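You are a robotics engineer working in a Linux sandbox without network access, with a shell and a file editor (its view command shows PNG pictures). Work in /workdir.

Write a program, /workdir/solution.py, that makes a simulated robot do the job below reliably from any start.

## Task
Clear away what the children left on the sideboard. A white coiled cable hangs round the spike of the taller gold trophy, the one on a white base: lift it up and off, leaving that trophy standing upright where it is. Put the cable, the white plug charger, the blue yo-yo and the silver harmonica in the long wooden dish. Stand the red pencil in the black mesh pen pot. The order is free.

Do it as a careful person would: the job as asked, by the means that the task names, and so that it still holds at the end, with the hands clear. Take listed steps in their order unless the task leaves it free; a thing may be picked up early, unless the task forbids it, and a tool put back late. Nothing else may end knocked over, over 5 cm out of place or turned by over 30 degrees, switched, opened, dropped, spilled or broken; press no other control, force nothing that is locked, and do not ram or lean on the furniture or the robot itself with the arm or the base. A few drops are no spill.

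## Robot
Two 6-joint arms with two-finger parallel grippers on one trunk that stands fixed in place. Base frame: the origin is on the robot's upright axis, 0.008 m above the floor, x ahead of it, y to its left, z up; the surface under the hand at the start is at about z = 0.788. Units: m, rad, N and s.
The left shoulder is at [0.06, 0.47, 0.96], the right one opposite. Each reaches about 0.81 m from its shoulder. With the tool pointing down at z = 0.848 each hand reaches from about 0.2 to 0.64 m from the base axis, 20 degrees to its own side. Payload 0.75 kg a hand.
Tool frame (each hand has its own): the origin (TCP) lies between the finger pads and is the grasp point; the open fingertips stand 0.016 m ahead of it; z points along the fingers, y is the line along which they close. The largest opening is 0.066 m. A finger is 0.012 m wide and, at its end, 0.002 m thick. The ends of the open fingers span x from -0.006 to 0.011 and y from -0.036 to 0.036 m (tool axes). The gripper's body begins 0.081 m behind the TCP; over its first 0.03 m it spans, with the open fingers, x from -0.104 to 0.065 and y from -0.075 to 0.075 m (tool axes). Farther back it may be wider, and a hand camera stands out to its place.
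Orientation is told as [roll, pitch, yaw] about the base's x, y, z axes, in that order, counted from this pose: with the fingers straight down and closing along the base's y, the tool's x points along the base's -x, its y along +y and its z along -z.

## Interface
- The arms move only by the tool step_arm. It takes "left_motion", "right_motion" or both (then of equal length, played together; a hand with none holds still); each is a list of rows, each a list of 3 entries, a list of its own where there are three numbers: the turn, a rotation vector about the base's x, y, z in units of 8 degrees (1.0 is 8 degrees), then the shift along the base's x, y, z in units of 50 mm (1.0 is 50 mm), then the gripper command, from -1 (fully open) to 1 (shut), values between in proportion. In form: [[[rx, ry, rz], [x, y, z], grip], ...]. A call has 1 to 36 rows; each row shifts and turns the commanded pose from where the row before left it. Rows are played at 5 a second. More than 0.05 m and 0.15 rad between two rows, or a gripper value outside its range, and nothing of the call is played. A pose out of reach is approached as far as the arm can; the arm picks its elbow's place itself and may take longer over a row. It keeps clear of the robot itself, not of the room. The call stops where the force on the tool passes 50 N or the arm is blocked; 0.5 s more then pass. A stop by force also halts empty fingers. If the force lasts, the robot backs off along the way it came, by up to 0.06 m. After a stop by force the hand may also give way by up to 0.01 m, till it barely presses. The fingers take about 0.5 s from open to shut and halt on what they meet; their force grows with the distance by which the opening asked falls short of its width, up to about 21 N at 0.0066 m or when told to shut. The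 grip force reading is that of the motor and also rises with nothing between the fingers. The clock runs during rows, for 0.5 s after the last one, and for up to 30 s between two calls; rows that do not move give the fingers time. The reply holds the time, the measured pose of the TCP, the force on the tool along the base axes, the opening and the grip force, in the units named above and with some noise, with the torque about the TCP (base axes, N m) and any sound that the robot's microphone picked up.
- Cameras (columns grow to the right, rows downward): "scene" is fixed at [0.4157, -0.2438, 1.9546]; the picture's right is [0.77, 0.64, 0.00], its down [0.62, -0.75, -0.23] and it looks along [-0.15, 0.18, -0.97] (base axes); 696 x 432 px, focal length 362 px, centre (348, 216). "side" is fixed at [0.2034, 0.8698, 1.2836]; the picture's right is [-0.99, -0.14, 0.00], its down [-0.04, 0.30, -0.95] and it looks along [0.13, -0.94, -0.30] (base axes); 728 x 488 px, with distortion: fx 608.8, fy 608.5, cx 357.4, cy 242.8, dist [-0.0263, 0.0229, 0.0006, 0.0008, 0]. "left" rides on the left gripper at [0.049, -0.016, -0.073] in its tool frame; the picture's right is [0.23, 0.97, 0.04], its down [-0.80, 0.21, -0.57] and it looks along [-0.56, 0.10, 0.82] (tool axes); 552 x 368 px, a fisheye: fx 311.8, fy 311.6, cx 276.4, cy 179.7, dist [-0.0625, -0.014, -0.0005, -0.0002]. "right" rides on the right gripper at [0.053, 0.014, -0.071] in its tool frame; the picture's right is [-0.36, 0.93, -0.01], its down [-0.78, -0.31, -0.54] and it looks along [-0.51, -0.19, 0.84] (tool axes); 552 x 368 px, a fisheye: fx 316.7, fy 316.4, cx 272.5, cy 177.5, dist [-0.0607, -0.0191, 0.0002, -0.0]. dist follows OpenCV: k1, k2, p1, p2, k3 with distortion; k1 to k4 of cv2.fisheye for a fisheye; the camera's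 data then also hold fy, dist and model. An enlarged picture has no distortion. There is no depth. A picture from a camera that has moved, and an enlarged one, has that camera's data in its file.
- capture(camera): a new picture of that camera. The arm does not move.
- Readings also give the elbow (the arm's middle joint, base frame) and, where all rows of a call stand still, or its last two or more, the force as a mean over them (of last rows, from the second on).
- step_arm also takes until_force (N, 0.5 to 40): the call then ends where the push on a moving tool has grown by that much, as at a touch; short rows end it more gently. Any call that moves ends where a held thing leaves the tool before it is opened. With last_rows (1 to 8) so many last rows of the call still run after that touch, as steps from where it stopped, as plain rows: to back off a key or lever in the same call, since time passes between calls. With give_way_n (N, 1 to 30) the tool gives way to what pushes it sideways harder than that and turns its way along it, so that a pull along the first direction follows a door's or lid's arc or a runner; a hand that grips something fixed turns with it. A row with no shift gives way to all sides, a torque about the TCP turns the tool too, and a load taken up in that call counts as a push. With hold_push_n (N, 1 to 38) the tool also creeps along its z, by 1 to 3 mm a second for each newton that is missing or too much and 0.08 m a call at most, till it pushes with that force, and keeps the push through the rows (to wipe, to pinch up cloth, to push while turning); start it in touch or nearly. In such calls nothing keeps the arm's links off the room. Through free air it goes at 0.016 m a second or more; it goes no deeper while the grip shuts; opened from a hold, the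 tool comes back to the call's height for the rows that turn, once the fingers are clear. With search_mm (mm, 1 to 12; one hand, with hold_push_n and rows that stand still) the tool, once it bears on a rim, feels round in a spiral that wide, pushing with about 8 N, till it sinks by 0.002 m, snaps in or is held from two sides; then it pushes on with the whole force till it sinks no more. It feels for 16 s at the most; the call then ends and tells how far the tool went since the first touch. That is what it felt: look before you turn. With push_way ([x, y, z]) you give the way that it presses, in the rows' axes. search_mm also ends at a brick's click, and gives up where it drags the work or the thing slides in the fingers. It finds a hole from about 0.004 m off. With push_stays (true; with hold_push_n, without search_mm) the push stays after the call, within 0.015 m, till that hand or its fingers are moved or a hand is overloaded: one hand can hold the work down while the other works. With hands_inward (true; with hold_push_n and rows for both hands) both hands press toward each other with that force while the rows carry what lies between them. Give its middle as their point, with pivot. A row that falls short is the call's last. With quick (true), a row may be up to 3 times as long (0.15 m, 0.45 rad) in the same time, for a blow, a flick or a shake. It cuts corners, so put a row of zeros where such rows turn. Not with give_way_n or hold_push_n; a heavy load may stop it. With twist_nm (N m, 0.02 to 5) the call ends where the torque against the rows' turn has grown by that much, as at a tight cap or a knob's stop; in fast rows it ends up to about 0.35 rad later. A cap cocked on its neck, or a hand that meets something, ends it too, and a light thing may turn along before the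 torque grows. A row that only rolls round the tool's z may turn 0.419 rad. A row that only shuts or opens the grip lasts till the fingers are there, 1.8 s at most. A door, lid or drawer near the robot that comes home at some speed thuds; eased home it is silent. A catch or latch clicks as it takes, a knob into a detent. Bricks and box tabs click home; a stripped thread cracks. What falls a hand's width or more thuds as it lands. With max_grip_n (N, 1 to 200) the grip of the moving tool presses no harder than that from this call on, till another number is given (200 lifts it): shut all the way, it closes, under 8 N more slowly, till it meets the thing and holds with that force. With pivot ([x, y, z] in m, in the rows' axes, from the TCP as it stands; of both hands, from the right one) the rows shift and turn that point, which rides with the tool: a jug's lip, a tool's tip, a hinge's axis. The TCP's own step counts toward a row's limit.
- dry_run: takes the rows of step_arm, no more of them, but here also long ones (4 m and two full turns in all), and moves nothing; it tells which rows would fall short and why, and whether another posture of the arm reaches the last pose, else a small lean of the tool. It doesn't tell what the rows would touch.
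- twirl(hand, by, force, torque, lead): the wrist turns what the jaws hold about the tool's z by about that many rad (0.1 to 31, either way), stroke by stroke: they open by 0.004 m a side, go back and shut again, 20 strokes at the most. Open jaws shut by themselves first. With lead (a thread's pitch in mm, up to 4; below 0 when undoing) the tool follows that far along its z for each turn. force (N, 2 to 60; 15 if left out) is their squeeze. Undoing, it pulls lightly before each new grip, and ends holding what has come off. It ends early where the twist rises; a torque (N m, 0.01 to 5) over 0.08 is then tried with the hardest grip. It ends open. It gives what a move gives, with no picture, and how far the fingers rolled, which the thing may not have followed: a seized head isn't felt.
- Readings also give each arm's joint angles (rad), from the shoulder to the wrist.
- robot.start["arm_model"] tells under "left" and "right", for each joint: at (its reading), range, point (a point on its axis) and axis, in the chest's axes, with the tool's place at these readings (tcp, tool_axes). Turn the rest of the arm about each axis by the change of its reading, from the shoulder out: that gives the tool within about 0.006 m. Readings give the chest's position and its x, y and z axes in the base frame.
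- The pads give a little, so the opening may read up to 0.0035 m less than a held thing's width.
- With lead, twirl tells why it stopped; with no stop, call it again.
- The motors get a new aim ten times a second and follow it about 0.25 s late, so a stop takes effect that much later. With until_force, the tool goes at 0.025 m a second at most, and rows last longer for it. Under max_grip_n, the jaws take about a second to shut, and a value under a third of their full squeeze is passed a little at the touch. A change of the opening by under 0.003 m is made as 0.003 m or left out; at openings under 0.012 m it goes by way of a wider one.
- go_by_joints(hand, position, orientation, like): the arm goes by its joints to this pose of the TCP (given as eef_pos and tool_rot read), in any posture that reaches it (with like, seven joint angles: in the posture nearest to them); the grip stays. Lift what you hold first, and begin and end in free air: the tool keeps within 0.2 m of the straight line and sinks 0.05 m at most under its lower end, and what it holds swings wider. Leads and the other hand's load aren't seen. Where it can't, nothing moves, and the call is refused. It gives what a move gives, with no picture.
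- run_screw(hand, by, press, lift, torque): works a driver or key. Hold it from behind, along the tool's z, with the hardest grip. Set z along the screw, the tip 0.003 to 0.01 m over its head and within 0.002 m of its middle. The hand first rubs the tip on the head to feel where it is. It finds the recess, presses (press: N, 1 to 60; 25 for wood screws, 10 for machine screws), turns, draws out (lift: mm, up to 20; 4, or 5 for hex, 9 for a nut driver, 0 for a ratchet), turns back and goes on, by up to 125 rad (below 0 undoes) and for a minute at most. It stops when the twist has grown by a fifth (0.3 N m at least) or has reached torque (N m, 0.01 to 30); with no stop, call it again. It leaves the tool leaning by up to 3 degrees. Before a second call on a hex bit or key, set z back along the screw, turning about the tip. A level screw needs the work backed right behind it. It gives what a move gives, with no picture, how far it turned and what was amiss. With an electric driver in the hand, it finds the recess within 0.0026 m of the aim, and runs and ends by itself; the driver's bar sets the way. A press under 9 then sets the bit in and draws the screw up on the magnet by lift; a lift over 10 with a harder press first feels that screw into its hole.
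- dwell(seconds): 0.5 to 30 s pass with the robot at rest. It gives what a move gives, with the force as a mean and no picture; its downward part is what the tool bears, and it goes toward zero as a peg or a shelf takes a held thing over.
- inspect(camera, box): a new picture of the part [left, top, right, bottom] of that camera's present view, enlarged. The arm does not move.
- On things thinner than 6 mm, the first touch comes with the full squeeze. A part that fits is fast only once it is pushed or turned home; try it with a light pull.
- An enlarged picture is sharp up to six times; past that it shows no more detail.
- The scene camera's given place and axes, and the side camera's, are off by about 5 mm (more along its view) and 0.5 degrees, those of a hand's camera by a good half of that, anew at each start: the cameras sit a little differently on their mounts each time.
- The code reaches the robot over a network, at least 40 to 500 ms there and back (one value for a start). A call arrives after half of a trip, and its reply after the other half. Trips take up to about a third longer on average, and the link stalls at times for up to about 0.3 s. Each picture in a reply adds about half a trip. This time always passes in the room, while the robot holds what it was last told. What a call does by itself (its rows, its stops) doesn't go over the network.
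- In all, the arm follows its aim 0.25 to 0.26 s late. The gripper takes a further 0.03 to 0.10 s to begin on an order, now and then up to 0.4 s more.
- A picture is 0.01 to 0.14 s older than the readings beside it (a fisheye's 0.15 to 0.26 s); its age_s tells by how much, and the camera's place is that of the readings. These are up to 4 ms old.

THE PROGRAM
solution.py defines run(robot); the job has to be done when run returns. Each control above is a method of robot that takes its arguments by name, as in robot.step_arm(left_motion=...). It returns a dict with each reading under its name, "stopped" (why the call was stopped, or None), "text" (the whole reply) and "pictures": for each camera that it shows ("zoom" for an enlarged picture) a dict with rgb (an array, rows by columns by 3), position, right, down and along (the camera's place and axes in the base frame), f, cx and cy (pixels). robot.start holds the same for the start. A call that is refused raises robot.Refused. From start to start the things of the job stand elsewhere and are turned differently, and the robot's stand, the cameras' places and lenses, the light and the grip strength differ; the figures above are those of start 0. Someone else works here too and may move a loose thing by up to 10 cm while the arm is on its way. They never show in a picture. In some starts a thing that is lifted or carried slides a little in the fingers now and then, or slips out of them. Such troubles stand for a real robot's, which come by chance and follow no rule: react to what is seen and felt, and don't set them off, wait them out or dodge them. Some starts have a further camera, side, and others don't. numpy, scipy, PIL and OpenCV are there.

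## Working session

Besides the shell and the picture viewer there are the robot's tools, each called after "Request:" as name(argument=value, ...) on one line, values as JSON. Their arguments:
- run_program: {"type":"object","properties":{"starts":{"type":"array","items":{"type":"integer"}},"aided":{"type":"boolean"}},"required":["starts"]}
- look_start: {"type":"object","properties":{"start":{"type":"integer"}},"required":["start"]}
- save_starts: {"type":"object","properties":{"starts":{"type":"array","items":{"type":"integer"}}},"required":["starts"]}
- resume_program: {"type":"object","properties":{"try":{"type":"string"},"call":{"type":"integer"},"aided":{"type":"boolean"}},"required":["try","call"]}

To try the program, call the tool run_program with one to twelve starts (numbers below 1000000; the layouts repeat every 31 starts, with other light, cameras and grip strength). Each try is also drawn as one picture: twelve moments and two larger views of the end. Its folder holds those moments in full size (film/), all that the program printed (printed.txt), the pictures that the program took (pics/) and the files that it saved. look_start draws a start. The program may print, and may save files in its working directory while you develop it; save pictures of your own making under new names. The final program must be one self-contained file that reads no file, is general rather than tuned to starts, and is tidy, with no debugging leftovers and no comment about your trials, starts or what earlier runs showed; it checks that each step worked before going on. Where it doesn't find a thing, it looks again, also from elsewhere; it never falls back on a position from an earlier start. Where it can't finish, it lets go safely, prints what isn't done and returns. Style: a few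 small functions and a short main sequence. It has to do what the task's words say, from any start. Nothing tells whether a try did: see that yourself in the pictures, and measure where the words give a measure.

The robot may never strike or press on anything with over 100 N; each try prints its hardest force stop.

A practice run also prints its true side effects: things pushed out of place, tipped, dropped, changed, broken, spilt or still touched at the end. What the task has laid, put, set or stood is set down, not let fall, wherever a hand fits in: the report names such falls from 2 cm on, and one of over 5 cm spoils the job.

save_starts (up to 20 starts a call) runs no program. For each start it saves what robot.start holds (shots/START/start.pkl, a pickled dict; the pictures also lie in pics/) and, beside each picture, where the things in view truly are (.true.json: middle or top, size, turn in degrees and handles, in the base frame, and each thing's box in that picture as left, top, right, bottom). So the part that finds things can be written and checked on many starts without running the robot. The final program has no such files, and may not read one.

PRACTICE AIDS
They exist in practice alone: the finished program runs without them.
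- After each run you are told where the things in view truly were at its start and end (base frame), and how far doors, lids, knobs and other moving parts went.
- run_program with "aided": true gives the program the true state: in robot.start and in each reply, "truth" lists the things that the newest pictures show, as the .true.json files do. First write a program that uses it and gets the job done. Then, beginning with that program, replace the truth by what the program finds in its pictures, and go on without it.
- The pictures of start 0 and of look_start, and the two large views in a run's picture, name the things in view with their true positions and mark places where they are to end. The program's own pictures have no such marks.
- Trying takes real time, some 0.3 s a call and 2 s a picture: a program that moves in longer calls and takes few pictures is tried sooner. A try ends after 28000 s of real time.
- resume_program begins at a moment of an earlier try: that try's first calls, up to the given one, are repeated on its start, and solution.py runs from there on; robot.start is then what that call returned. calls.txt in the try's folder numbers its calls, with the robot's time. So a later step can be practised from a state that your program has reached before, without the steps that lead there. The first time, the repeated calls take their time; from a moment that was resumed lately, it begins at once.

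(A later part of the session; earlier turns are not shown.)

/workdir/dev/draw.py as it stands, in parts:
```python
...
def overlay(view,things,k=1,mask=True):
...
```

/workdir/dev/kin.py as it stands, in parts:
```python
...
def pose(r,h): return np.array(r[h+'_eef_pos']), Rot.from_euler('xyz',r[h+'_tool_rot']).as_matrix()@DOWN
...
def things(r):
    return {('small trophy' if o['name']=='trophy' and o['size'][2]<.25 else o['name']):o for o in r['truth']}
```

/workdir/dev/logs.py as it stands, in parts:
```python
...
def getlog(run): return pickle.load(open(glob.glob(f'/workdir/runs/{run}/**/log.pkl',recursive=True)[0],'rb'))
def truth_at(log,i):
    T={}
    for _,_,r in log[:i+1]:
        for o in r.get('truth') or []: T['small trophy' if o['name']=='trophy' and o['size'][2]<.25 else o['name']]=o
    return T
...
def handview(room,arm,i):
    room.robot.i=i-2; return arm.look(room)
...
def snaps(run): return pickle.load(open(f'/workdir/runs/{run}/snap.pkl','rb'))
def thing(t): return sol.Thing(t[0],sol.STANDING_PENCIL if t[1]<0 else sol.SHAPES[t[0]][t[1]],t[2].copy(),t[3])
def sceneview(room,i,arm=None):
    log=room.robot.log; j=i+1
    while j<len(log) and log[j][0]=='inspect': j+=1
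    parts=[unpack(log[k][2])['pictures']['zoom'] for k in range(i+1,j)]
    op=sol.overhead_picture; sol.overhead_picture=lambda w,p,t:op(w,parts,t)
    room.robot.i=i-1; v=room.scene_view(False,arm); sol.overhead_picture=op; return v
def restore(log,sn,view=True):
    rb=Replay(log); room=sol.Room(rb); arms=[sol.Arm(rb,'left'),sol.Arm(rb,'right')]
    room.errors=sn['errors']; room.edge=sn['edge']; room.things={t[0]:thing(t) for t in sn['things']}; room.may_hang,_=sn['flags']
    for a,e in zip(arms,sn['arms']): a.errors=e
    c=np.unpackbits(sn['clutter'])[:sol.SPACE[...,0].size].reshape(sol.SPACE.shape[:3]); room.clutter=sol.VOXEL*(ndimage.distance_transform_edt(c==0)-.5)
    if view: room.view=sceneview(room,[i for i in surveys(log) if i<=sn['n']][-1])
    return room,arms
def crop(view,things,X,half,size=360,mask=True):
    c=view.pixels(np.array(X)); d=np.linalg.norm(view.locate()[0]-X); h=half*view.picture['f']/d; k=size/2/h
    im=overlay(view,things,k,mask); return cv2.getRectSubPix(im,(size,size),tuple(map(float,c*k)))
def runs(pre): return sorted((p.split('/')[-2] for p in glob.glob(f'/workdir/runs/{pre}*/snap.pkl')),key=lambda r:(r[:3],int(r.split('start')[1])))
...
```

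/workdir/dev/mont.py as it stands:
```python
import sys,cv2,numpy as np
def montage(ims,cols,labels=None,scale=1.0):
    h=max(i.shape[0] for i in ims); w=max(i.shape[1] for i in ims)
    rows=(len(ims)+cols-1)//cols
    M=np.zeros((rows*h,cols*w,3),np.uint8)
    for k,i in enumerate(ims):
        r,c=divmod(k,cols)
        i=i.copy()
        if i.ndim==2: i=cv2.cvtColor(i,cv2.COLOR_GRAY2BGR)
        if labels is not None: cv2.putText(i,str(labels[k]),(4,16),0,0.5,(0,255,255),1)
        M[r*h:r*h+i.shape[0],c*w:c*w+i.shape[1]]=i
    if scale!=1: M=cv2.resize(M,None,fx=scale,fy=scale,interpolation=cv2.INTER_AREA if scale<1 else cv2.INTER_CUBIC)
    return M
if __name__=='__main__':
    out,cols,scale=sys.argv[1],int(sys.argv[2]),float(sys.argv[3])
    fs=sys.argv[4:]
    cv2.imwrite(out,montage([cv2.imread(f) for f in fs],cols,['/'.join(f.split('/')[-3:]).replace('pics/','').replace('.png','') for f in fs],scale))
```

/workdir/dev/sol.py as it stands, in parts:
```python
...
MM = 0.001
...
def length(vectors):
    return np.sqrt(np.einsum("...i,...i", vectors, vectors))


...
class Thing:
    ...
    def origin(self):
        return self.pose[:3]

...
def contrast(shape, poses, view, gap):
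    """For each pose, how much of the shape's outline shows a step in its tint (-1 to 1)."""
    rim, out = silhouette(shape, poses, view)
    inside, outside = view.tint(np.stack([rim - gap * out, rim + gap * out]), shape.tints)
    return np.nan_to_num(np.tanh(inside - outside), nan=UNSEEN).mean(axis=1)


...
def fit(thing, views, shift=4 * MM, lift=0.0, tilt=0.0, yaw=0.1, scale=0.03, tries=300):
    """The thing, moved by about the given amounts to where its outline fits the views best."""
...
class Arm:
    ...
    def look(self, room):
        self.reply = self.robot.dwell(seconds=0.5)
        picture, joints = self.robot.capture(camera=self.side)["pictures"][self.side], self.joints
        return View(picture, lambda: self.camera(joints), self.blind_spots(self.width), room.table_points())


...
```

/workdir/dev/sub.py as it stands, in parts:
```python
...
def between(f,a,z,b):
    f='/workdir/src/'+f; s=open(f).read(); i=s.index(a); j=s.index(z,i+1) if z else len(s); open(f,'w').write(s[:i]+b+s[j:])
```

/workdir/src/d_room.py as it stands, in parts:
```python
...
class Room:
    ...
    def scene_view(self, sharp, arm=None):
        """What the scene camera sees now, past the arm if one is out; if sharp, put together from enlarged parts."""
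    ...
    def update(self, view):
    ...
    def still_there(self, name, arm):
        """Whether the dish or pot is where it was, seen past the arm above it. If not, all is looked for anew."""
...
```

```bash
cd /workdir && ls; ls dev; cat dev/logs.py dev/sub.py dev/why.py dev/t11.py dev/both.sh; ls runs 2>/dev/null | tail -40
```

```text
dev
pics
runs
shots
solution.py
src
start0
view
both.sh
build.sh
calib.py
calib2.py
camerr.py
camerr2.py
common.py
draw.py
e20.py
e21.py
e22.py
e23.py
e24.py
fails.py
fric.py
fric2.py
fric3.py
indish.py
kin.py
logs.py
mkrooms.py
mont.py
ortho.py
probe_grip.py
shape.py
smoke.py
sol.py
sub.py
summ.py
t1.py
t10.py
t11.py
t12.py
t13.py
t14.py
t2.py
t20.py
t21.py
t22.py
t23.py
t24.py
t25.py
t26.py
t3.py
t4.py
t5.py
t6.py
t7.py
t8.py
t9.py
timeline.py
tr.py
track.py
v20.py
v23.py
v24.py
v25.py
v26.py
vcable.py
vdish.py
vheld.py
vlift.py
vpen.py
why.py
import pickle,glob,sys,time,cv2,numpy as np
import sol
from draw import *
from mont import montage
np.set_printoptions(precision=1,suppress=True,linewidth=200)
N={'dish':'carved wooden dish','pen pot':'pen pot','cable':'coiled cable','trophy':'trophy','yo-yo':'yo-yo','pencil':'coloured pencil','harmonica':'harmonica','charger':'plug charger'}
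def unpack(r):
    if r.get('pictures'): r=dict(r,pictures={k:dict(p,rgb=cv2.imdecode(p['rgb'],1)) for k,p in r['pictures'].items()})
    return r
def getlog(run): return pickle.load(open(glob.glob(f'/workdir/runs/{run}/**/log.pkl',recursive=True)[0],'rb'))
def truth_at(log,i):
    T={}
    for _,_,r in log[:i+1]:
        for o in r.get('truth') or []: T['small trophy' if o['name']=='trophy' and o['size'][2]<.25 else o['name']]=o
    return T
class End(Exception): pass
class Replay:
    """strict: plays the log in order"""
    class Refused(Exception): pass
    def __init__(s,log,i=0): s.log=log; s.start=unpack(log[0][2]); s.i=i
    def __getattr__(s,name):
        def call(**kw):
            if name=='inspect' and s.log[s.i+1][0]!='inspect': return unpack(s.log[s.i][2])
            s.i+=1
            if s.i>=len(s.log) or s.log[s.i][0]!=name: raise End(s.i,name)
            return unpack(s.log[s.i][2])
        return call
def surveys(log): return [i for i,(n,k,r) in enumerate(log) if n=='capture' and k['camera']=='scene' and i+1<len(log) and log[i+1][0]=='inspect']
def handshots(log,side=None): return [i for i,(n,k,r) in enumerate(log) if n=='capture' and k['camera'] in ((side,) if side else ('left','right'))]
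def survey(room,i):
    log=room.robot.log; j=i+1
    while j<len(log) and log[j][0]=='inspect': j+=1
    parts=[unpack(log[k][2])['pictures']['zoom'] for k in range(i+1,j)]
    op=sol.overhead_picture; sol.overhead_picture=lambda w,p,t:op(w,parts,t)
    room.robot.i=i-1; room.survey(); sol.overhead_picture=op
def handview(room,arm,i):
    room.robot.i=i-2; return arm.look(room)
def setup(run):
    log=getlog(run); rb=Replay(log); room=sol.Room(rb); arms=[sol.Arm(rb,'left'),sol.Arm(rb,'right')]
    survey(room,surveys(log)[0]); return log,room,arms
def roompic(room):
    v=room.view; im=overlay(v,room.things.values(),mask=False)
    for k,col in((2,(255,255,0)),(20,(255,0,255))):
        for p in v.pixels(sol.SPACE[:,:,0][room.clutter[:,:,k]<0]+sol.UP*room.table): cv2.circle(im,(int(p[0])+k//8,int(p[1])),1,col,-1)
    y=np.array([-.7,.7]); e=v.pixels(sol.vectors(room.edge[0]+room.edge[1]*y,y,room.table)).astype(int); cv2.line(im,tuple(e[0]),tuple(e[1]),(0,0,255),1)
    return im[150:790,100:1350]
from scipy import ndimage
def snaps(run): return pickle.load(open(f'/workdir/runs/{run}/snap.pkl','rb'))
def thing(t): return sol.Thing(t[0],sol.STANDING_PENCIL if t[1]<0 else sol.SHAPES[t[0]][t[1]],t[2].copy(),t[3])
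def sceneview(room,i,arm=None):
    log=room.robot.log; j=i+1
    while j<len(log) and log[j][0]=='inspect': j+=1
    parts=[unpack(log[k][2])['pictures']['zoom'] for k in range(i+1,j)]
    op=sol.overhead_picture; sol.overhead_picture=lambda w,p,t:op(w,parts,t)
    room.robot.i=i-1; v=room.scene_view(False,arm); sol.overhead_picture=op; return v
def restore(log,sn,view=True):
    rb=Replay(log); room=sol.Room(rb); arms=[sol.Arm(rb,'left'),sol.Arm(rb,'right')]
    room.errors=sn['errors']; room.edge=sn['edge']; room.things={t[0]:thing(t) for t in sn['things']}; room.may_hang,_=sn['flags']
    for a,e in zip(arms,sn['arms']): a.errors=e
    c=np.unpackbits(sn['clutter'])[:sol.SPACE[...,0].size].reshape(sol.SPACE.shape[:3]); room.clutter=sol.VOXEL*(ndimage.distance_transform_edt(c==0)-.5)
    if view: room.view=sceneview(room,[i for i in surveys(log) if i<=sn['n']][-1])
    return room,arms
def crop(view,things,X,half,size=360,mask=True):
    c=view.pixels(np.array(X)); d=np.linalg.norm(view.locate()[0]-X); h=half*view.picture['f']/d; k=size/2/h
    im=overlay(view,things,k,mask); return cv2.getRectSubPix(im,(size,size),tuple(map(float,c*k)))
def runs(pre): return sorted((p.split('/')[-2] for p in glob.glob(f'/workdir/runs/{pre}*/snap.pkl')),key=lambda r:(r[:3],int(r.split('start')[1])))
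def choice(ch): return np.insert(ch,9,[0,0]) if len(ch)==15 else ch.copy()
def sub(f,a,b):
    f='/workdir/src/'+f; s=open(f).read(); assert s.count(a)==1,(f,s.count(a),a); open(f,'w').write(s.replace(a,b))
def between(f,a,z,b):
    f='/workdir/src/'+f; s=open(f).read(); i=s.index(a); j=s.index(z,i+1) if z else len(s); open(f,'w').write(s[:i]+b+s[j:])
import sol,numpy as np
def why(room,m):
    np.set_printoptions(precision=2,suppress=True,linewidth=200)
    c=m.choice[None]; a=m.arm; P,T,C=sol.waypoints(room,m.thing,m.goal,c); J=a.joints_for(P,T)[0]
    print(a.side,m.thing.name,m.goal,'cost %.1f awk %.1f tight %.1f'%(m.cost,sol.awkwardness(room,a,m.thing,m.goal,c,0)[0],sol.tightness(room,a,m.thing,m.goal,c,0)[0]),m.choice)
    g=a.gaps(room,J,sol.jaws(m.thing,np.array([1,.014,0,0,0,.014,.014]),m.choice[4]),m.thing.name); n=2*len(sol.FINGER)
    print('  strain',sol.strain(J,.03),'elbow',J[:,2],'cam',(1+T[0,[0,4],2]@a.mount[1][:,2]))
    print('  fingers',(g[:,:n].min(1)*1e3).round(),'body',(g[:,n:].min(1)*1e3).round(),'load',(room.distance(sol.placed(C[0],P[0],T[0]),m.thing.name).min(1)*1e3).round()[1:6],'put',P[0,5])
from t7 import *
R=pickle.load(open('/tmp/rooms.pkl','rb'))
EX={}
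def get(s):
    room,th=R[s]; room.things={n:sol.Thing(n,sol.SHAPES[n][k],p.copy()) for n,(k,p) in th.items()}
    class B: start=load(s)
    return room,[sol.Arm(B,'left'),sol.Arm(B,'right')]
if __name__=='__main__':
  for s in map(int,sys.argv[1:]):
    room,arms=get(s); t0=time.time(); line=''
    for n in ['cable',*sol.JOBS]:
        for k in range(2):
            ms=[sol.plan(room,a,room.things[n],sol.JOBS[n]) for a in arms]; m=min(ms,key=lambda m:m.cost)
            hang=room.hangs(room.things[n])
            if (m.cost>10 or hang) and k==0: ms+=[sol.plan(room,a,room.things[n],'table') for a in arms]; m=min(ms[2:],key=lambda m:m.cost)
            line+=' |%s '%n[:3]+' '.join('%.0f'%x.cost for x in ms)
            room.things[n]=m.result(room); EX[n]=round(max(m.choice[13],0)*35)
            if m.goal!='table' or hang: break
    d=room.things['dish']; print('   ',[(n[:3],((room.things[n].origin-d.origin)@d.axes*1e3)[:2].round().tolist(),round(np.degrees(room.things[n].pose[5]-d.pose[5])%360),EX[n]) for n in list(sol.JOBS)[:4]]); print(s,line,'%.0fs'%(time.time()-t0),flush=True)
#!/bin/bash
export OMP_NUM_THREADS=1; python $1 0 1 2 3 6 8 > /tmp/a.txt 2>&1 & python $1 9 11 13 14 18 28 > /tmp/b.txt 2>&1; wait; cat /tmp/a.txt /tmp/b.txt
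007_start9
008_start0
008_start1
008_start2
008_start3
008_start6
008_start9
009_start10
009_start11
009_start12
009_start13
009_start14
009_start4
009_start5
009_start7
010_start15
010_start16
010_start19
010_start20
010_start21
010_start22
010_start23
010_start24
010_start25
010_start26
010_start27
010_start29
011_start16
012_start16
012_start22
012_start30
012_start32
012_start33
012_start37
012_start39
012_start40
012_start48
012_start49
012_start59
012_start65
```

```bash
cd /workdir && cat dev/t26.py dev/t21.py dev/t25.py dev/timeline.py dev/indish.py dev/fails.py
```

```text
from logs import *
for run in [r for p in sys.argv[1:] for r in runs(p)]:
    log=getlog(run); S=snaps(run)
    C={i:np.array(o['corners']) for i,(n,k,r) in enumerate(log) for o in r.get('truth') or [] if o['name']=='coiled cable' and 'corners' in o}
    if not C: continue
    ks=[k for k,s in enumerate(S) if s['tag']=='move' and s['move'][1][0]=='cable']; a=0; line=run
    for k in ks+[None]:
        b=S[k]['n'] if k else len(log); X=np.array([c for i,c in C.items() if a<=i<=b])
        if len(X)>1: d=np.linalg.norm(np.diff(X,axis=0),axis=2).max(1)*1e3; line+=' | %d: max %.0f n>3 %d'%(len(X),d.max(),(d>3).sum())
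        if k: a=([s['n'] for s in S[k:] if s['tag']=='end']+[9999])[0]
    print(line)
from logs import *
for run in [r for p in sys.argv[1:] for r in runs(p)]:
    log=getlog(run); S=snaps(run); line=run[4:]
    for sn in S:
        if sn['tag']=='move' and sn['move'][1][0]=='cable':
            side,th,goal,ch,cost=sn['move']; th=thing(th)
            I=[i for i in range(sn['n'],min(len(log),sn['n']+25)) if log[i][0]=='step_arm' and list(log[i][1].values())[0][0][2]==1]
            if not I: continue
            i=I[0]; a,b,c=[truth_at(log,k)['coiled cable'] for k in (i-1,i,i+1)]; ta,tb=[truth_at(log,k)['trophy'] for k in (sn['n'],i+6)]
            hold,ax=sol.hold_on(th,*ch[None,:6].T); ax=th.axes@ax[0]
            radial=-th.axes@(sol.turn('z',ch[0])[:,1]*np.sign(ch[1])); fwd=np.sign(np.cross(radial,ax[:,2])[2])
            dy=((b['yaw']-a['yaw']+90)%180-90)*fwd if 'yaw' in a and 'yaw' in b else np.nan
            tang=sol.unit(np.cross(sol.UP,radial))*fwd; d=(np.array(b['centre'])-a['centre'])*1e3
            line+=' | %s lean %.2f fwd-turn %.0f dc rad %.0f tan %.0f z %.0f w %.1f'%('HANG' if th.origin[2]>.95 else 'flat',ch[2],dy,d@radial,d@tang,d[2],log[i][2][side+'_gripper_width']*1e3)
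            if th.origin[2]>.95: line+=' tro %.0f %.0f'%(np.linalg.norm(np.array(ta['centre'])-tb['centre'])*1e3,tb['yaw']-ta['yaw'])
    print(line)
from t11 import *
from why import why
for s in map(int,sys.argv[1:]):
    room,arms=get(s)
    for k in range(2): why(room,sol.plan(room,arms[0],room.things['cable'],'table'))
from logs import *
for run in runs(sys.argv[1]):
    log=getlog(run); last={}; line=run
    for i,(n,k,r) in enumerate(log):
        for o in r.get('truth') or []:
            nm='small trophy' if o['name']=='trophy' and o['size'][2]<.25 else o['name']
            if not any(a in nm for a in sys.argv[2:]): continue
            c=np.array(o['centre'])
            if nm not in last: last[nm]=c
            if np.linalg.norm(c-last[nm])>.0045: line+=' | %d %s %s'%(i,nm[-5:],np.rint((c-last[nm])*1e3).astype(int)); last[nm]=c
    print(line)
from logs import *
for run in [r for p in sys.argv[1:] for r in runs(p)]:
    log=getlog(run); T=truth_at(log,len(log)); SN=snaps(run); room,_=restore(log,SN[-1],False); d=T[N['dish']]; A=room.things['dish'].axes; z=d['foot_top_z'][0]
    line='%-8s dish %s sc %.2f'%(run[4:],(np.array(d['size'])*1e3).round(),room.things['dish'].scale)
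    for n in list(sol.JOBS)[:4]:
        o=T[N[n]]; line+=' |%s %s z %.0f %s'%(n[:3],((np.array(o['centre'])-d['centre'])@A*1e3)[:2].round(),(o['centre'][2]-z)*1e3,((np.array(o.get('foot_top_z',[]))-z)*1e3).round())
    print(line)
import sys,glob,re
for d in sorted(glob.glob('/workdir/runs/'+sys.argv[1]+'*')):
    try: L=open(d+'/notes.txt').read().split('\n')
    except Exception: continue
    print('==',d[14:],[re.search(r'\(.*\)',l).group() for l in L if 'adjust' in l][-1:]); cur=[]
    for l in L:
        if 'MOVE' in l: cur=[l.split(' [')[0]]
        elif 'grip 66.0 ->' in l or 'pick_up' in l or ('route' in l and 'None' not in l): pass
        else: cur.append(re.sub(r' +',' ',l))
        if 'END False' in l: print(' ; '.join(cur))
```

```bash
cd /workdir && grep -n "" runs/012_start48/notes.txt | awk -F: '$1>=1' | sed -n '1,400p' | grep -v route | cut -c1-260 | sed -n '8,40p;95,150p'; cat runs/012_start48/printed.txt; ls runs/012_start48
```

```text
25:[63 164.5] plan left cable dish 24.1 cpu 9.8
26:[63 164.5] plan right cable dish 7258.0 cpu 0.6
27:[63 164.5] plan left cable table 21.0 cpu 9.9
28:[63 164.5] plan right cable table 6650.9 cpu 0.5
29:[63 164.5] MOVE left cable table 21.0 [3.48, -0.08, 0.87, 0.3, 0.04, 0.03, -0.02, -0.18, -0.26, 0.01, -0.0, -0.66, -0.3, -0.07, -0.04, 0.0, 1.98]
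30:[64 189.1]   grip 66.0 -> 66.1
32:[70 203.4] still_there trophy True
33:[71 205.8]   grip 24.2 -> 24.3
34:[75 210.0]   slide True [-1.9 -1.   8.3] [ 24.2 -18.5   8.1] w 24.3
35:[76 211.2]   grip 0.0 -> 5.3
36:[77 212.5]   slide True [-0.6  0.7 -4.2] [-0.1 -0.2 -9.5] w 5.3
37:[80 218.2]   slide True [-0.9  0.3  1.2] [ 4.7 -2.1 -4.3] w 5.3
38:[80 218.2] pick_up True cpu 1.9
39:[82 219.4] LIFTED centre over tip [-13. -22.  38.]
42:[88 233.8]   slide True [ 0.2 -0.6  2. ] [-2.5  6.1  4.7] w 5.3
43:[89 235.0]   grip 19.3 -> 19.4
44:[90 237.1]   slide True [-1.3 -2.4 -0.9] [  8.3 -24.6  -6.4] w 19.4
45:[90 237.1] set_down True cpu 2.0
46:[90 237.1] END True hover fix [0. 0. 0.] 0.63
48:[97 242.4] SURVEY  |dish 0.89 2 1 |pen  0.67 1 -2 |cabl 0.84 6 -14 |trop 0.55 -0 8 |yo-y 0.93 -3 4 |penc 0.81 -2 3 |harm 0.76 1 3 |char 0.95 1 2
49:[97 242.4] plan left yo-yo dish 2.3 cpu 2.5
50:[97 242.4] plan right yo-yo dish 2486.1 cpu 0.5
51:[97 242.4] MOVE left yo-yo dish 2.3 [-0.98, 0.01, -0.4, 0.07, 0.02, 0.19, -0.08, 0.05, -0.25, -0.0, 0.0, 0.68, -0.04, -0.22, 0.02, -0.14, -2.54]
52:[98 249.3]   grip 66.0 -> 65.7
54:[102 255.0]   grip 66.0 -> 65.7
55:[106 259.3]   slide True [ 0.1 -0.4  0.6] [ 3.2 -3.7  5.9] w 65.7
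56:[107 261.1]   grip 0.0 -> 55.9
57:[108 262.1]   slide True [-1.1 -0.4 -1.9] [12.6 -8.1 -7.5] w 55.9
58:[109 264.1]   slide True [-0.1  0.4 -1.9] [ -2.    0.1 -11.3] w 55.9
59:[109 264.1] pick_up True cpu 0.2
62:[114 277.1] still_there dish True
63:[118 282.4]   slide True [-1.3 -0.2  0.9] [ 4.8 -5.4  5.9] w 55.9
64:[119 283.7]   grip 69.9 -> 65.7
133:[206 444.1]   slide True [-0.2  0.5 -0.4] [-3.3 -4.2 -9.4] w 4.9
134:[206 444.1] pick_up True cpu 0.2
136:[211 457.9] still_there dish True
137:[215 463.4]   slide True [-0.2  0.2  1.9] [7.8 5.8 6. ] w 4.9
138:[216 464.7]   grip 18.9 -> 19.0
139:[217 466.9]   slide True [ 2.4 -0.2  7.5] [-7.  -2.9 -8. ] w 19.0
140:[217 466.9] set_down True cpu 1.0
141:[217 466.9] END True hover fix [-1.9  1.   0. ] 0.70
143:[223 474.6] SURVEY  |dish 0.89 2 2 |pen  0.67 1 -2 |cabl* 0.67 5 11 |trop 0.55 -0 8 |yo-y* 0.95 1 2 |penc 0.85 -2 3 |harm* 0.91 4 -1 |char* 0.92 -1 2
144:[223 474.6] plan left pencil pen pot 2.9 cpu 2.2
145:[223 474.6] plan right pencil pen pot 145.9 cpu 2.2
146:[223 474.6] MOVE left pencil pen pot 2.9 [-2.47, 0.82, 0.4, -0.03, -0.0, -0.02, -0.02, -0.04, 0.05, -0.02, 0.02, -0.15, 0.0, -0.23, 0.08, 0.01, -1.5]
147:[224 484.3]   grip 66.0 -> 66.1
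149:[228 490.9]   grip 21.2 -> 20.9
150:[232 495.2]   slide True [-0.7 -1.8  4.1] [-16.2  15.1   9.7] w 21.3
151:[233 496.4]   grip 0.0 -> 6.5
152:[234 497.9]   slide True [ 1.4 -0.1 -1. ] [ 12.4 -15.3  -4.6] w 6.5
153:[235 499.6]   slide True [-1.  -2.3 -1.1] [-0.3  2.6 -9.8] w 6.5
154:[235 499.6] pick_up True cpu 0.2
157:[245 511.3] still_there pen pot False
158:[245 511.3] plan left pencil pen pot 1.5 cpu 2.2
160:[254 521.2] still_there pen pot False
161:[254 521.2] plan left pencil pen pot 1.4 cpu 2.2
164:[263 531.4] still_there pen pot False
165:[263 531.4] plan left pencil table 2.7 cpu 2.0
167:[270 555.7]   slide True [0.7 0.9 0. ] [ 3.  -4.9  7.2] w 6.5
168:[271 556.7]   grip 20.5 -> 20.9
169:[272 558.8]   slide True [ 0.6 -0.3 -0.1] [ 11.7 -19.1  -4.8] w 20.5
170:[272 558.8] set_down True cpu 19.6
171:[272 558.8] END True hover fix [ 1.1 -0.6  0. ] 0.90
173:[278 562.8] SURVEY  |dish 0.90 2 2 |pen  0.67 1 -2 |cabl* 0.70 3 13 |trop 0.55 -0 8 |yo-y* 0.95 1 2 |penc 0.92 -1 -2 |harm* 0.58 1 3 |char* 0.92 -0 1
174:[278 562.8] plan left pencil pen pot 3.1 cpu 2.1
175:[278 562.8] plan right pencil pen pot 2.2 cpu 2.1
176:[278 562.8] MOVE right pencil pen pot 2.2 [-4.27, 0.79, 0.4, 0.01, -0.0, -0.05, -0.02, 0.05, 0.0, 0.0, 0.0, 0.01, -0.08, -0.95, -0.04, 0.01, 1.24]
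177:[279 571.4]   grip 66.0 -> 66.1
179:[283 581.8]   grip 21.3 -> 21.3
180:[287 586.0]   slide True [0.4 0.8 5.1] [12.7 20.9 17.2] w 21.3
181:[288 587.3]   grip 0.0 -> 6.5
182:[289 588.4]   slide True [-1.5 -0.3 -2.8] [-16.4 -28.8   0.1] w 6.5
183:[290 590.3]   slide True [-0.1 -0.1 -1.6] [-2.9 -5.3  1.7] w 6.5
184:[290 590.3] pick_up True cpu 0.2
186:[295 600.0] still_there pen pot True
187:[296 600.0] hangs_straight True cpu 0.2
188:[300 607.3]   slide True [ 0.5 -1.   0.3] [3.2 1.8 7.5] w 6.5
189:[301 608.5]   grip 20.5 -> 20.5
190:[302 610.6]   slide True [ 0.2 -0.8 -3.8] [14.3  3.5 -5.8] w 20.5
191:[302 610.6] set_down True cpu 1.3
192:[302 610.6] END True hover fix [-1.2  0.7  0. ] 0.92
194:[309 619.8] SURVEY  |dish 0.92 2 2 |pen  0.68 1 -2 |cabl* 0.68 2 14 |trop 0.55 -0 8 |yo-y* 0.95 1 2 |penc* 0.00 -1 -9 |harm* 0.61 1 2 |char* 0.92 -0 1
l:cab>tab l:yo->dis l:cha>dis FAIL l:cha>dis r:har>dis r:cab>dis l:pen>pen r:pen>pen
calls.txt
film
film.png
log.pkl
notes.txt
pics
printed.txt
snap.pkl
solution.py
```

```bash
cd /workdir/dev && cat > v27.py <<'E'
from logs import *
run='012_start48'; log=getlog(run); S=snaps(run)
ims=[]
prev=None
for k,sn in enumerate(S):
    if sn['tag']=='still' and sn['n'] in (245,254,263):
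        room,arms=restore(log,S[k-1]); known=room.things['pen pot']; now=[thing(t) for t in sn['things'] if t[0]=='pen pot'][0]
        i=[j for j in range(sn['n']-10,sn['n']) if log[j][0]=='capture' and log[j][1]['camera']=='left'][-1]
        arm=arms[0]; hv=handview(room,arm,i); sv=sceneview(room,i-2,arm)
        T=truth_at(log,i)['pen pot']
        print(sn['n'],known.origin*1e3,now.origin*1e3,np.array(T['centre'])*1e3,[[round(sol.contrast(t.shape,t.pose[None],v,.003)[0],2) for v in (sv,hv)] for t in (known,now)])
        ims+=[crop(sv,[known,now],known.origin+[0,0,.05],.15),cv2.resize(overlay(hv,[known,now],1),(540,360))]
cv2.imwrite('/workdir/view/m1.png',np.vstack([np.hstack(ims[i:i+2]) for i in (0,2,4)]))
E
python3 v27.py; cat draw.py | head -30
```

```text
245 [ 344.9 -219.4  798. ] [ 338.9 -208.9  798. ] [ 344. -217.  853.] [[np.float32(0.3), np.float32(0.3)], [np.float32(0.3), np.float32(0.33)]]
254 [ 338.9 -208.9  798. ] [ 337.  -169.7  798. ] [ 344. -217.  853.] [[np.float32(0.3), np.float32(0.33)], [np.float32(0.3), np.float32(0.34)]]
263 [ 337.  -169.7  798. ] [ 345.8 -219.1  798. ] [ 344. -217.  853.] [[np.float32(0.24), np.float32(0.3)], [np.float32(0.56), np.float32(0.27)]]
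import numpy as np,cv2
import sol
def rimpts(t,view):
    sh=t.shape; P=sol.placed(t.scale*sh.points,t.origin,t.axes); out=sol.unit(np.cross(sh.tangents@t.axes.T,view.locate()[0]-P)); up=t.axes[:,2]
    return view.pixels(P+t.scale*(sh.tube*out+sh.rise*up*np.sign(out@up)[:,None]))
def overlay(view,things,k=1,mask=True):
    im=view.picture['rgb'][:,:,::-1].copy()
    if mask: im[view.hidden>0]=im[view.hidden>0]*.75+np.array([40,0,40])
    if k!=1: im=cv2.resize(im,None,fx=k,fy=k)
    for t in things:
        if t is None: continue
        u=(rimpts(t,view)+.5)*k-.5
        for p in u: cv2.circle(im,tuple(np.rint(np.clip(p,-9999,9999)*8).astype(int)),10,(0,255,0),-1,16,3)
        if t.name=='cable':
            a=(view.pixels(sol.placed(np.array([[.035,0,.007],[.08,0,.007]]),t.origin,t.axes))*k).astype(int); cv2.line(im,tuple(a[0]),tuple(a[1]),(0,0,255),2)
        cv2.putText(im,'%s %.2f'%(t.name[:3],t.score),tuple(np.clip(u.max(0),-9999,9999).astype(int)),0,.5,(0,0,255),1)
    return im
```

View /workdir/view/m1.png

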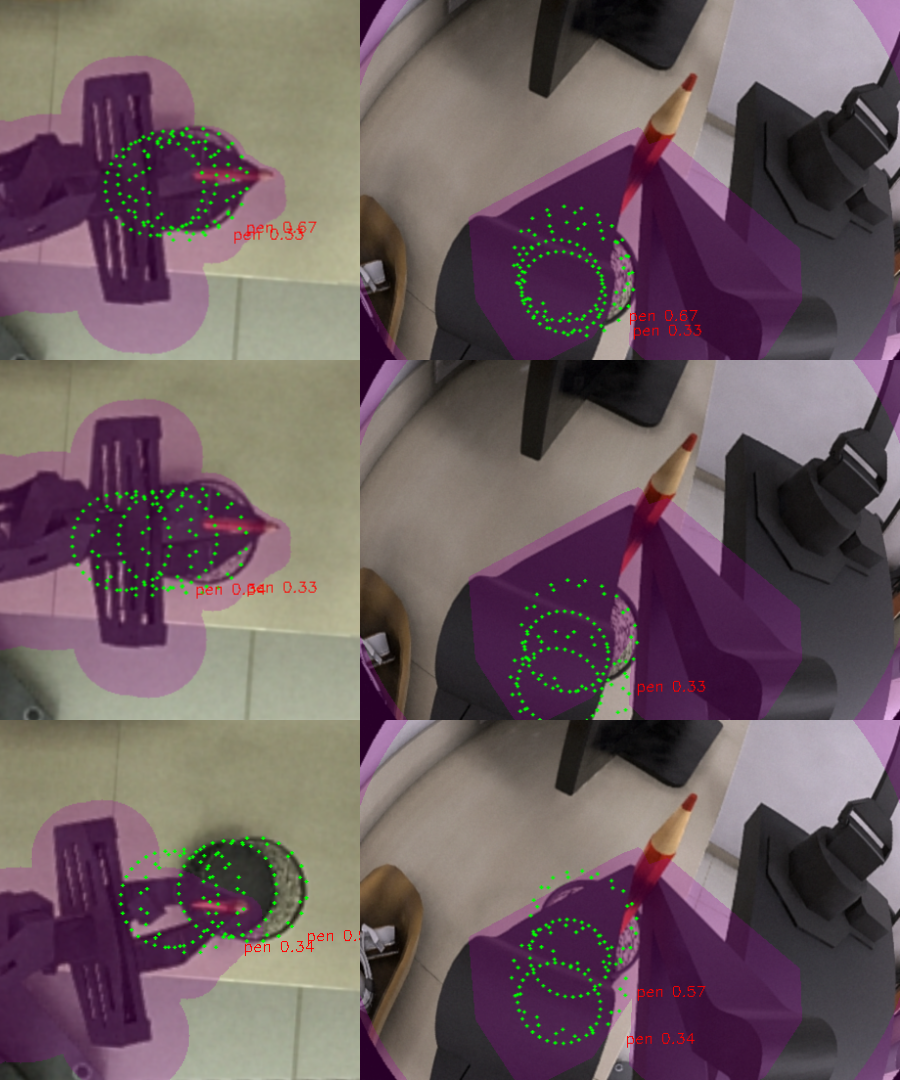

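```bash
cd /workdir/dev && cat > e25.py <<'E'
from sub import *
between('d_room.py','    def still_there','    def missed','''    def still_there(self, name, arm):
        """Whether a large thing is where it was, seen past the arm above it. If not, all is looked for anew."""
        known, views = self.things[name], [self.scene_view(False, arm), arm.look(self)]
        matches = [known] + [fit(known, views, shift=shift, scale=0, tries=3000) for shift in (2 * MM, 0.05)]
        poses = np.array([match.pose for match in matches])
        best = matches[np.argmax(sum(contrast(known.shape, poses, view, 3 * MM) for view in views) - [0, 0.1, 0.25])]
        if length(best.origin - known.origin) < 0.008:
            return True
        self.things[name] = best
        self.update(self.scene_view(True, arm))
        self.things[name] = best
        return False

''')
E
python3 e25.py; ./build.sh; python3 t21.py 010 012; python3 timeline.py 012 troph; cat vcable.py; grep -v route ../runs/012_start30/notes.txt | cut -c1-220 | sed -n 6,24p
```

```text
start15 | HANG lean -0.97 fwd-turn -10 dc rad -1 tan -3 z 0 w 11.6 tro 1 0 | flat lean -0.27 fwd-turn 2 dc rad -3 tan 2 z 0 w 8.9
start16 | HANG lean 1.00 fwd-turn -20 dc rad 0 tan -1 z 2 w 9.6 tro 18 25 | flat lean -0.22 fwd-turn -4 dc rad -1 tan -1 z 1 w 11.5
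start19 | HANG lean 1.05 fwd-turn -12 dc rad -5 tan -6 z 5 w 11.6 tro 1 0 | flat lean -0.50 fwd-turn 1 dc rad -0 tan 1 z 0 w 11.2
start20 | HANG lean 1.03 fwd-turn -4 dc rad -4 tan -2 z 3 w 11.6 tro 0 1 | flat lean 0.72 fwd-turn -3 dc rad -3 tan -1 z 0 w 8.7
start21 | HANG lean -1.05 fwd-turn nan dc rad -7 tan -4 z 1 w 5.3 tro 0 0 | flat lean -0.40 fwd-turn nan dc rad -7 tan -3 z 0 w 5.0
start22 | HANG lean 1.05 fwd-turn nan dc rad -10 tan -2 z 2 w 5.9 tro 0 0 | flat lean -0.45 fwd-turn nan dc rad -3 tan 1 z 0 w 8.4
start23 | HANG lean -0.93 fwd-turn nan dc rad -4 tan -1 z 0 w 5.0 tro 1 -1 | flat lean 0.40 fwd-turn nan dc rad -3 tan 0 z 0 w 5.0
start24 | HANG lean -0.83 fwd-turn -9 dc rad -3 tan -2 z 0 w 12.6 tro 1 2 | flat lean 0.97 fwd-turn -6 dc rad -2 tan -2 z 0 w 12.3
start25 | HANG lean -0.99 fwd-turn nan dc rad -5 tan -2 z 0 w 5.9 tro 0 0 | flat lean -0.31 fwd-turn nan dc rad -4 tan 1 z 0 w 5.9
start26 | HANG lean 1.05 fwd-turn nan dc rad -2 tan -4 z 0 w 6.7 tro 0 0 | flat lean -0.06 fwd-turn nan dc rad -6 tan 0 z 0 w 6.7
start27 | HANG lean -1.03 fwd-turn -18 dc rad -0 tan -12 z 3 w 10.7 tro 0 0 | flat lean -0.52 fwd-turn -0 dc rad 1 tan 0 z 0 w 11.8
start29 | HANG lean 1.03 fwd-turn -1 dc rad 2 tan 2 z -2 w 13.0 tro 1 1 | flat lean 0.43 fwd-turn -1 dc rad 0 tan 0 z 0 w 12.9
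start16 | HANG lean 1.00 fwd-turn -5 dc rad 3 tan 2 z 1 w 9.2 tro 1 3 | flat lean -0.26 fwd-turn -0 dc rad -1 tan 0 z 0 w 9.6
start22 | HANG lean -1.04 fwd-turn nan dc rad -7 tan -2 z 1 w 6.1 tro 0 0 | flat lean 0.61 fwd-turn nan dc rad -3 tan -0 z 0 w 5.9
start30 | HANG lean -0.89 fwd-turn -7 dc rad 4 tan -1 z 1 w 11.9 tro 12 -11 | flat lean -0.33 fwd-turn 3 dc rad 1 tan 3 z 0 w 11.9
start32 | HANG lean -0.84 fwd-turn 6 dc rad -1 tan 1 z -1 w 12.2 tro 1 0 | flat lean -0.09 fwd-turn -1 dc rad -1 tan -0 z 0 w 11.3
start33 | HANG lean -1.05 fwd-turn -7 dc rad -3 tan -5 z 1 w 12.2 tro 1 0 | flat lean 0.98 fwd-turn -6 dc rad 0 tan -4 z 1 w 10.5
start37 | HANG lean -1.05 fwd-turn nan dc rad -7 tan -7 z 0 w 5.1 tro 1 0 | flat lean -0.23 fwd-turn nan dc rad -2 tan -4 z 0 w 8.6
start39 | HANG lean -1.04 fwd-turn nan dc rad -7 tan -8 z 1 w 6.0 tro 0 0 | flat lean -0.21 fwd-turn nan dc rad -12 tan -1 z 0 w 5.7
start40 | HANG lean -1.05 fwd-turn nan dc rad -8 tan 1 z 2 w 6.0 tro 1 0 | flat lean -0.67 fwd-turn nan dc rad -4 tan -2 z 0 w 5.0
start48 | HANG lean 0.87 fwd-turn nan dc rad -7 tan -7 z 0 w 5.3 tro 13 11 | flat lean -0.40 fwd-turn nan dc rad -7 tan 0 z 0 w 4.9
start49 | HANG lean -1.05 fwd-turn nan dc rad -3 tan 0 z 1 w 3.4 tro 0 0 | flat lean -0.07 fwd-turn nan dc rad -0 tan 4 z 1 w 7.8
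start59 | HANG lean -1.05 fwd-turn nan dc rad -9 tan -0 z 1 w 5.3 tro 3 0 | flat lean 0.11 fwd-turn nan dc rad -2 tan -2 z 0 w 7.3
start65 | HANG lean -1.04 fwd-turn nan dc rad -8 tan -2 z 1 w 6.2 tro 1 0 | flat lean -0.39 fwd-turn nan dc rad 3 tan 0 z 1 w 8.6
012_start16
012_start22
012_start30 | 78 rophy [ 2 -6  0] | 79 rophy [-6  0  1] | 80 rophy [-3 -4 -1]
012_start32
012_start33
012_start37
012_start39
012_start40
012_start48 | 76 rophy [-8 10  0]
012_start49
012_start59
012_start65
from logs import *
ims=[];lab=[]
for run in [r for p in sys.argv[1:] for r in runs(p)]:
    log=getlog(run); SN=snaps(run); mv=[k for k,s in enumerate(SN) if s['tag']=='move' and s['move'][1][0]=='cable']
    if not mv: continue
    k=mv[0]; room,arms=restore(log,SN[k]); th=[room.things['cable'],room.things['trophy']]
    H=[i for i in handshots(log,'left') if i>SN[1]['n']][:3]+[[i for i in handshots(log) if i>SN[k]['n']][0]]
    for v in [room.view]+[handview(room,arms[log[i][1]['camera']=='right'],i) for i in H]: ims.append(crop(v,th,th[0].origin,.1,330)); lab.append(run[4:])
cv2.imwrite('../view/m1.png',montage(ims,5,lab))
[56 106.7] SURVEY  |dish 0.89 5 1 |pen  0.67 4 1 |cabl 0.81 -3 -13 |trop 0.39 7 0 |yo-y 0.90 6 1 |penc 0.90 7 0 |harm 0.91 7 1 |char 0.92 7 -2
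[66 161.8] study_trophy True cpu 2.7
[66 161.8] plan left cable dish 13.2 cpu 8.9
[66 161.8] plan right cable dish 5381.3 cpu 0.7
[66 161.8] plan left cable table 3.5 cpu 3.3
[66 161.8] plan right cable table 5026.8 cpu 0.5
[66 161.8] MOVE left cable table 3.5 [1.59, -0.07, -0.89, 0.07, -0.02, 0.01, -0.26, -0.03, -0.09, -0.0, -0.0, -0.53, -0.41, -0.13, 0.09, -0.04, 0.14]
[67 178.8]   grip 66.0 -> 66.1
[73 193.9] still_there trophy True
[74 196.4]   grip 23.2 -> 22.7
[78 200.5]   slide True [1.4 0.3 7.4] [ 2.4  3.2 10.4] w 22.4
[79 201.7]   grip 0.0 -> 11.9
[80 203.3]   slide True [-0.3 -0.2  0.6] [ 3.1  0.4 -5.9] w 11.9
[83 208.1]   slide True [-0.4  0.4 -0. ] [ -0.1   0.6 -10. ] w 10.9
[83 208.1] pick_up True cpu 1.3
[85 209.2] LIFTED centre over tip [21. 18. 41.]
[91 221.1]   slide True [ 0.5 -1.9  5.7] [0.8 0.5 6.8] w 10.9
[92 222.3]   grip 24.9 -> 24.8
[93 224.4]   slide True [ 1.5 -0.5  5.4] [ 15.2 -23.9  -4.3] w 24.8
```

```bash
cd /workdir/dev && python3 vcable.py 012_start30 012_start48 012_start59; cat > t27.py <<'E'
from logs import *
# estimate of hanging coil vs truth: height, and miss at the grip
for run in [r for p in sys.argv[1:] for r in runs(p)]:
    log=getlog(run); S=snaps(run)
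    for sn in S:
        if sn['tag']=='move' and sn['move'][1][0]=='cable' and sn['move'][1][2][2]>.95:
            th=thing(sn['move'][1]); T=truth_at(log,sn['n']); c=T['coiled cable']; t=T['trophy']; tr=[thing(x) for x in sn['things'] if x[0]=='trophy'][0]
            table=.795+sn['errors'][6]
            L=[l for l in open(f'/workdir/runs/{run}/notes.txt') if 'slide' in l and int(l[1:].split()[0])>sn['n']][0]
            print(run,'soft' if 'corners' in c else 'rigid','table err %.1f'%((table-t['foot_top_z'][0])*1e3),'scale est %.3f true %.3f'%(tr.scale,t['size'][2]/.346),'tilt',np.round(th.pose[3:5],2).tolist(),'z-ctr %.0f'%((th.origin[2]+.007-c['centre'][2])*1e3),'ring off',((th.origin-tr.origin)[:2]*1e3).round(),'tro err',((tr.origin-t['centre'])[:2]*1e3).round(),L.split('slide')[1].strip()[:50])
            break
E
python3 t27.py 010 012
```

```text
010_start15 rigid table err -1.8 scale est 0.955 true 0.913 tilt [-0.02, 0.01] z-ctr -0 ring off [2. 4.] tro err [1. 1.] True [-0.4 -0.7  1.9] [4.9 1.5 8.7] w 23.4
010_start16 rigid table err -2.4 scale est 0.986 true 0.942 tilt [0.34, 0.15] z-ctr 7 ring off [  1. -20.] tro err [-2.  2.] True [-0.5 -0.7  2.1] [ 13.4 -22.3   1.9] w 23.7
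010_start19 rigid table err -1.0 scale est 0.966 true 0.922 tilt [-0.07, 0.03] z-ctr 1 ring off [-5. -4.] tro err [1. 2.] True [0.3 0.1 0.9] [ 0.1 -2.1  6.6] w 23.1
010_start20 rigid table err -0.7 scale est 0.984 true 0.942 tilt [0.03, -0.04] z-ctr 1 ring off [-2.  3.] tro err [1. 1.] True [-0.6  0.5 -1.3] [1.8 1.6 6.3] w 23.5
010_start21 soft table err 0.1 scale est 1.002 true 0.974 tilt [-0.03, -0.02] z-ctr -0 ring off [-1. -3.] tro err [3. 3.] True [-0.1 -0.7  1.1] [ 2.1 -2.9  5.8] w 24.5
010_start22 soft table err -1.3 scale est 0.979 true 0.948 tilt [0.02, 0.03] z-ctr -2 ring off [ 3. -4.] tro err [0. 3.] True [0.3 0.6 1. ] [ 3.8 -7.1  9.9] w 25.1
010_start23 soft table err -1.0 scale est 1.030 true 1.000 tilt [0.01, -0.05] z-ctr -2 ring off [-1. -4.] tro err [3. 4.] True [-0.5 -0.8  2.7] [ 17.  -18.3   6.1] w 24.4
010_start24 rigid table err -0.3 scale est 0.973 true 0.939 tilt [0.23, -0.32] z-ctr 8 ring off [-14. -14.] tro err [-1. -2.] True [-0.7 -0.7 -0.4] [-1.  -1.3  5.5] w 24.1
010_start25 soft table err -1.2 scale est 1.027 true 0.986 tilt [-0.01, -0.04] z-ctr -0 ring off [-4. -3.] tro err [1. 0.] True [-0.3 -0.2  0.9] [ 19.1 -12.3   3.5] w 24.4
010_start26 soft table err -2.7 scale est 0.996 true 0.945 tilt [-0.02, -0.09] z-ctr 1 ring off [-6.  3.] tro err [ 6. -2.] True [ 0.3 -0.3 -0. ] [-0.8 -0.9  7.2] w 25.2
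010_start27 rigid table err -0.6 scale est 0.954 true 0.916 tilt [0.04, 0.02] z-ctr -1 ring off [ 1. -4.] tro err [3. 2.] True [ 0.  -0.6  6.2] [ 3.4 -6.5 12.6] w 24.0
010_start29 rigid table err -2.1 scale est 0.977 true 0.931 tilt [-0.01, -0.0] z-ctr -1 ring off [-6. -1.] tro err [-1.  1.] True [-0.4 -0.1  0.8] [ 3.  -0.4  6.7] w 25.2
012_start16 rigid table err -2.5 scale est 0.985 true 0.942 tilt [0.39, 0.06] z-ctr 6 ring off [  2. -19.] tro err [-3.  2.] True [-1.   0.1  2.5] [ 11.2 -21.2   2.8] w 23.7
012_start22 soft table err -0.9 scale est 0.981 true 0.948 tilt [0.01, 0.02] z-ctr -1 ring off [ 3. -2.] tro err [-2.  0.] True [0.5 0.6 0.6] [ 18.  -23.4   4.7] w 23.9
012_start30 rigid table err 0.4 scale est 0.949 true 0.910 tilt [-0.49, 0.29] z-ctr 9 ring off [ 6. 13.] tro err [ 5. -3.] True [1.4 0.3 7.4] [ 2.4  3.2 10.4] w 22.4
012_start32 rigid table err -1.1 scale est 0.951 true 0.913 tilt [0.15, -0.38] z-ctr 8 ring off [-18. -10.] tro err [ 1. -1.] True [-0.1 -0.1 -2.2] [-4.1  0.1  3. ] w 24.1
012_start33 rigid table err -0.5 scale est 0.986 true 0.939 tilt [-0.06, -0.04] z-ctr 1 ring off [ 6. -6.] tro err [ 1. -4.] True [ 0.   0.1 -1.6] [ 2.4 -3.1  5.3] w 23.1
012_start37 soft table err -1.0 scale est 1.016 true 0.986 tilt [-0.0, -0.0] z-ctr -2 ring off [ 3. -0.] tro err [-1.  1.] True [ 0.1  0.4 -0.2] [27.3  4.8  4.9] w 24.2
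012_start39 soft table err -2.6 scale est 1.053 true 1.009 tilt [0.01, -0.05] z-ctr -1 ring off [-5.  1.] tro err [-0.  3.] True [-0.3 -0.4  0.2] [-1.2 -1.5  7.2] w 24.2
012_start40 soft table err -0.3 scale est 1.028 true 0.997 tilt [-0.05, -0.03] z-ctr -0 ring off [-1.  2.] tro err [2. 1.] True [ 1.8 -0.2  2.4] [-10.3   1.9   0.5] w 23.8
012_start48 soft table err -6.0 scale est 1.026 true 0.997 tilt [0.3, -0.01] z-ctr -7 ring off [ 7. 12.] tro err [-1. -4.] True [-1.9 -1.   8.3] [ 24.2 -18.5   8.1] w 24.3
012_start49 soft table err -1.1 scale est 1.038 true 0.971 tilt [0.02, -0.04] z-ctr 6 ring off [0. 4.] tro err [ 0. -5.] True [ 0.3  0.8 -0.6] [-11.7   9.3  -1.4] w 23.5
012_start59 soft table err -2.7 scale est 1.046 true 0.997 tilt [-0.0, -0.05] z-ctr 1 ring off [2. 2.] tro err [-1. -5.] True [-0.7  0.   0.3] [-9.2  9.7  0.2] w 24.1
012_start65 soft table err -4.1 scale est 1.007 true 0.954 tilt [-0.02, 0.08] z-ctr 1 ring off [3. 6.] tro err [ 1. -2.] True [ 0.9 -0.1  0.7] [0.6 1.3 7.3] w 25.1
```

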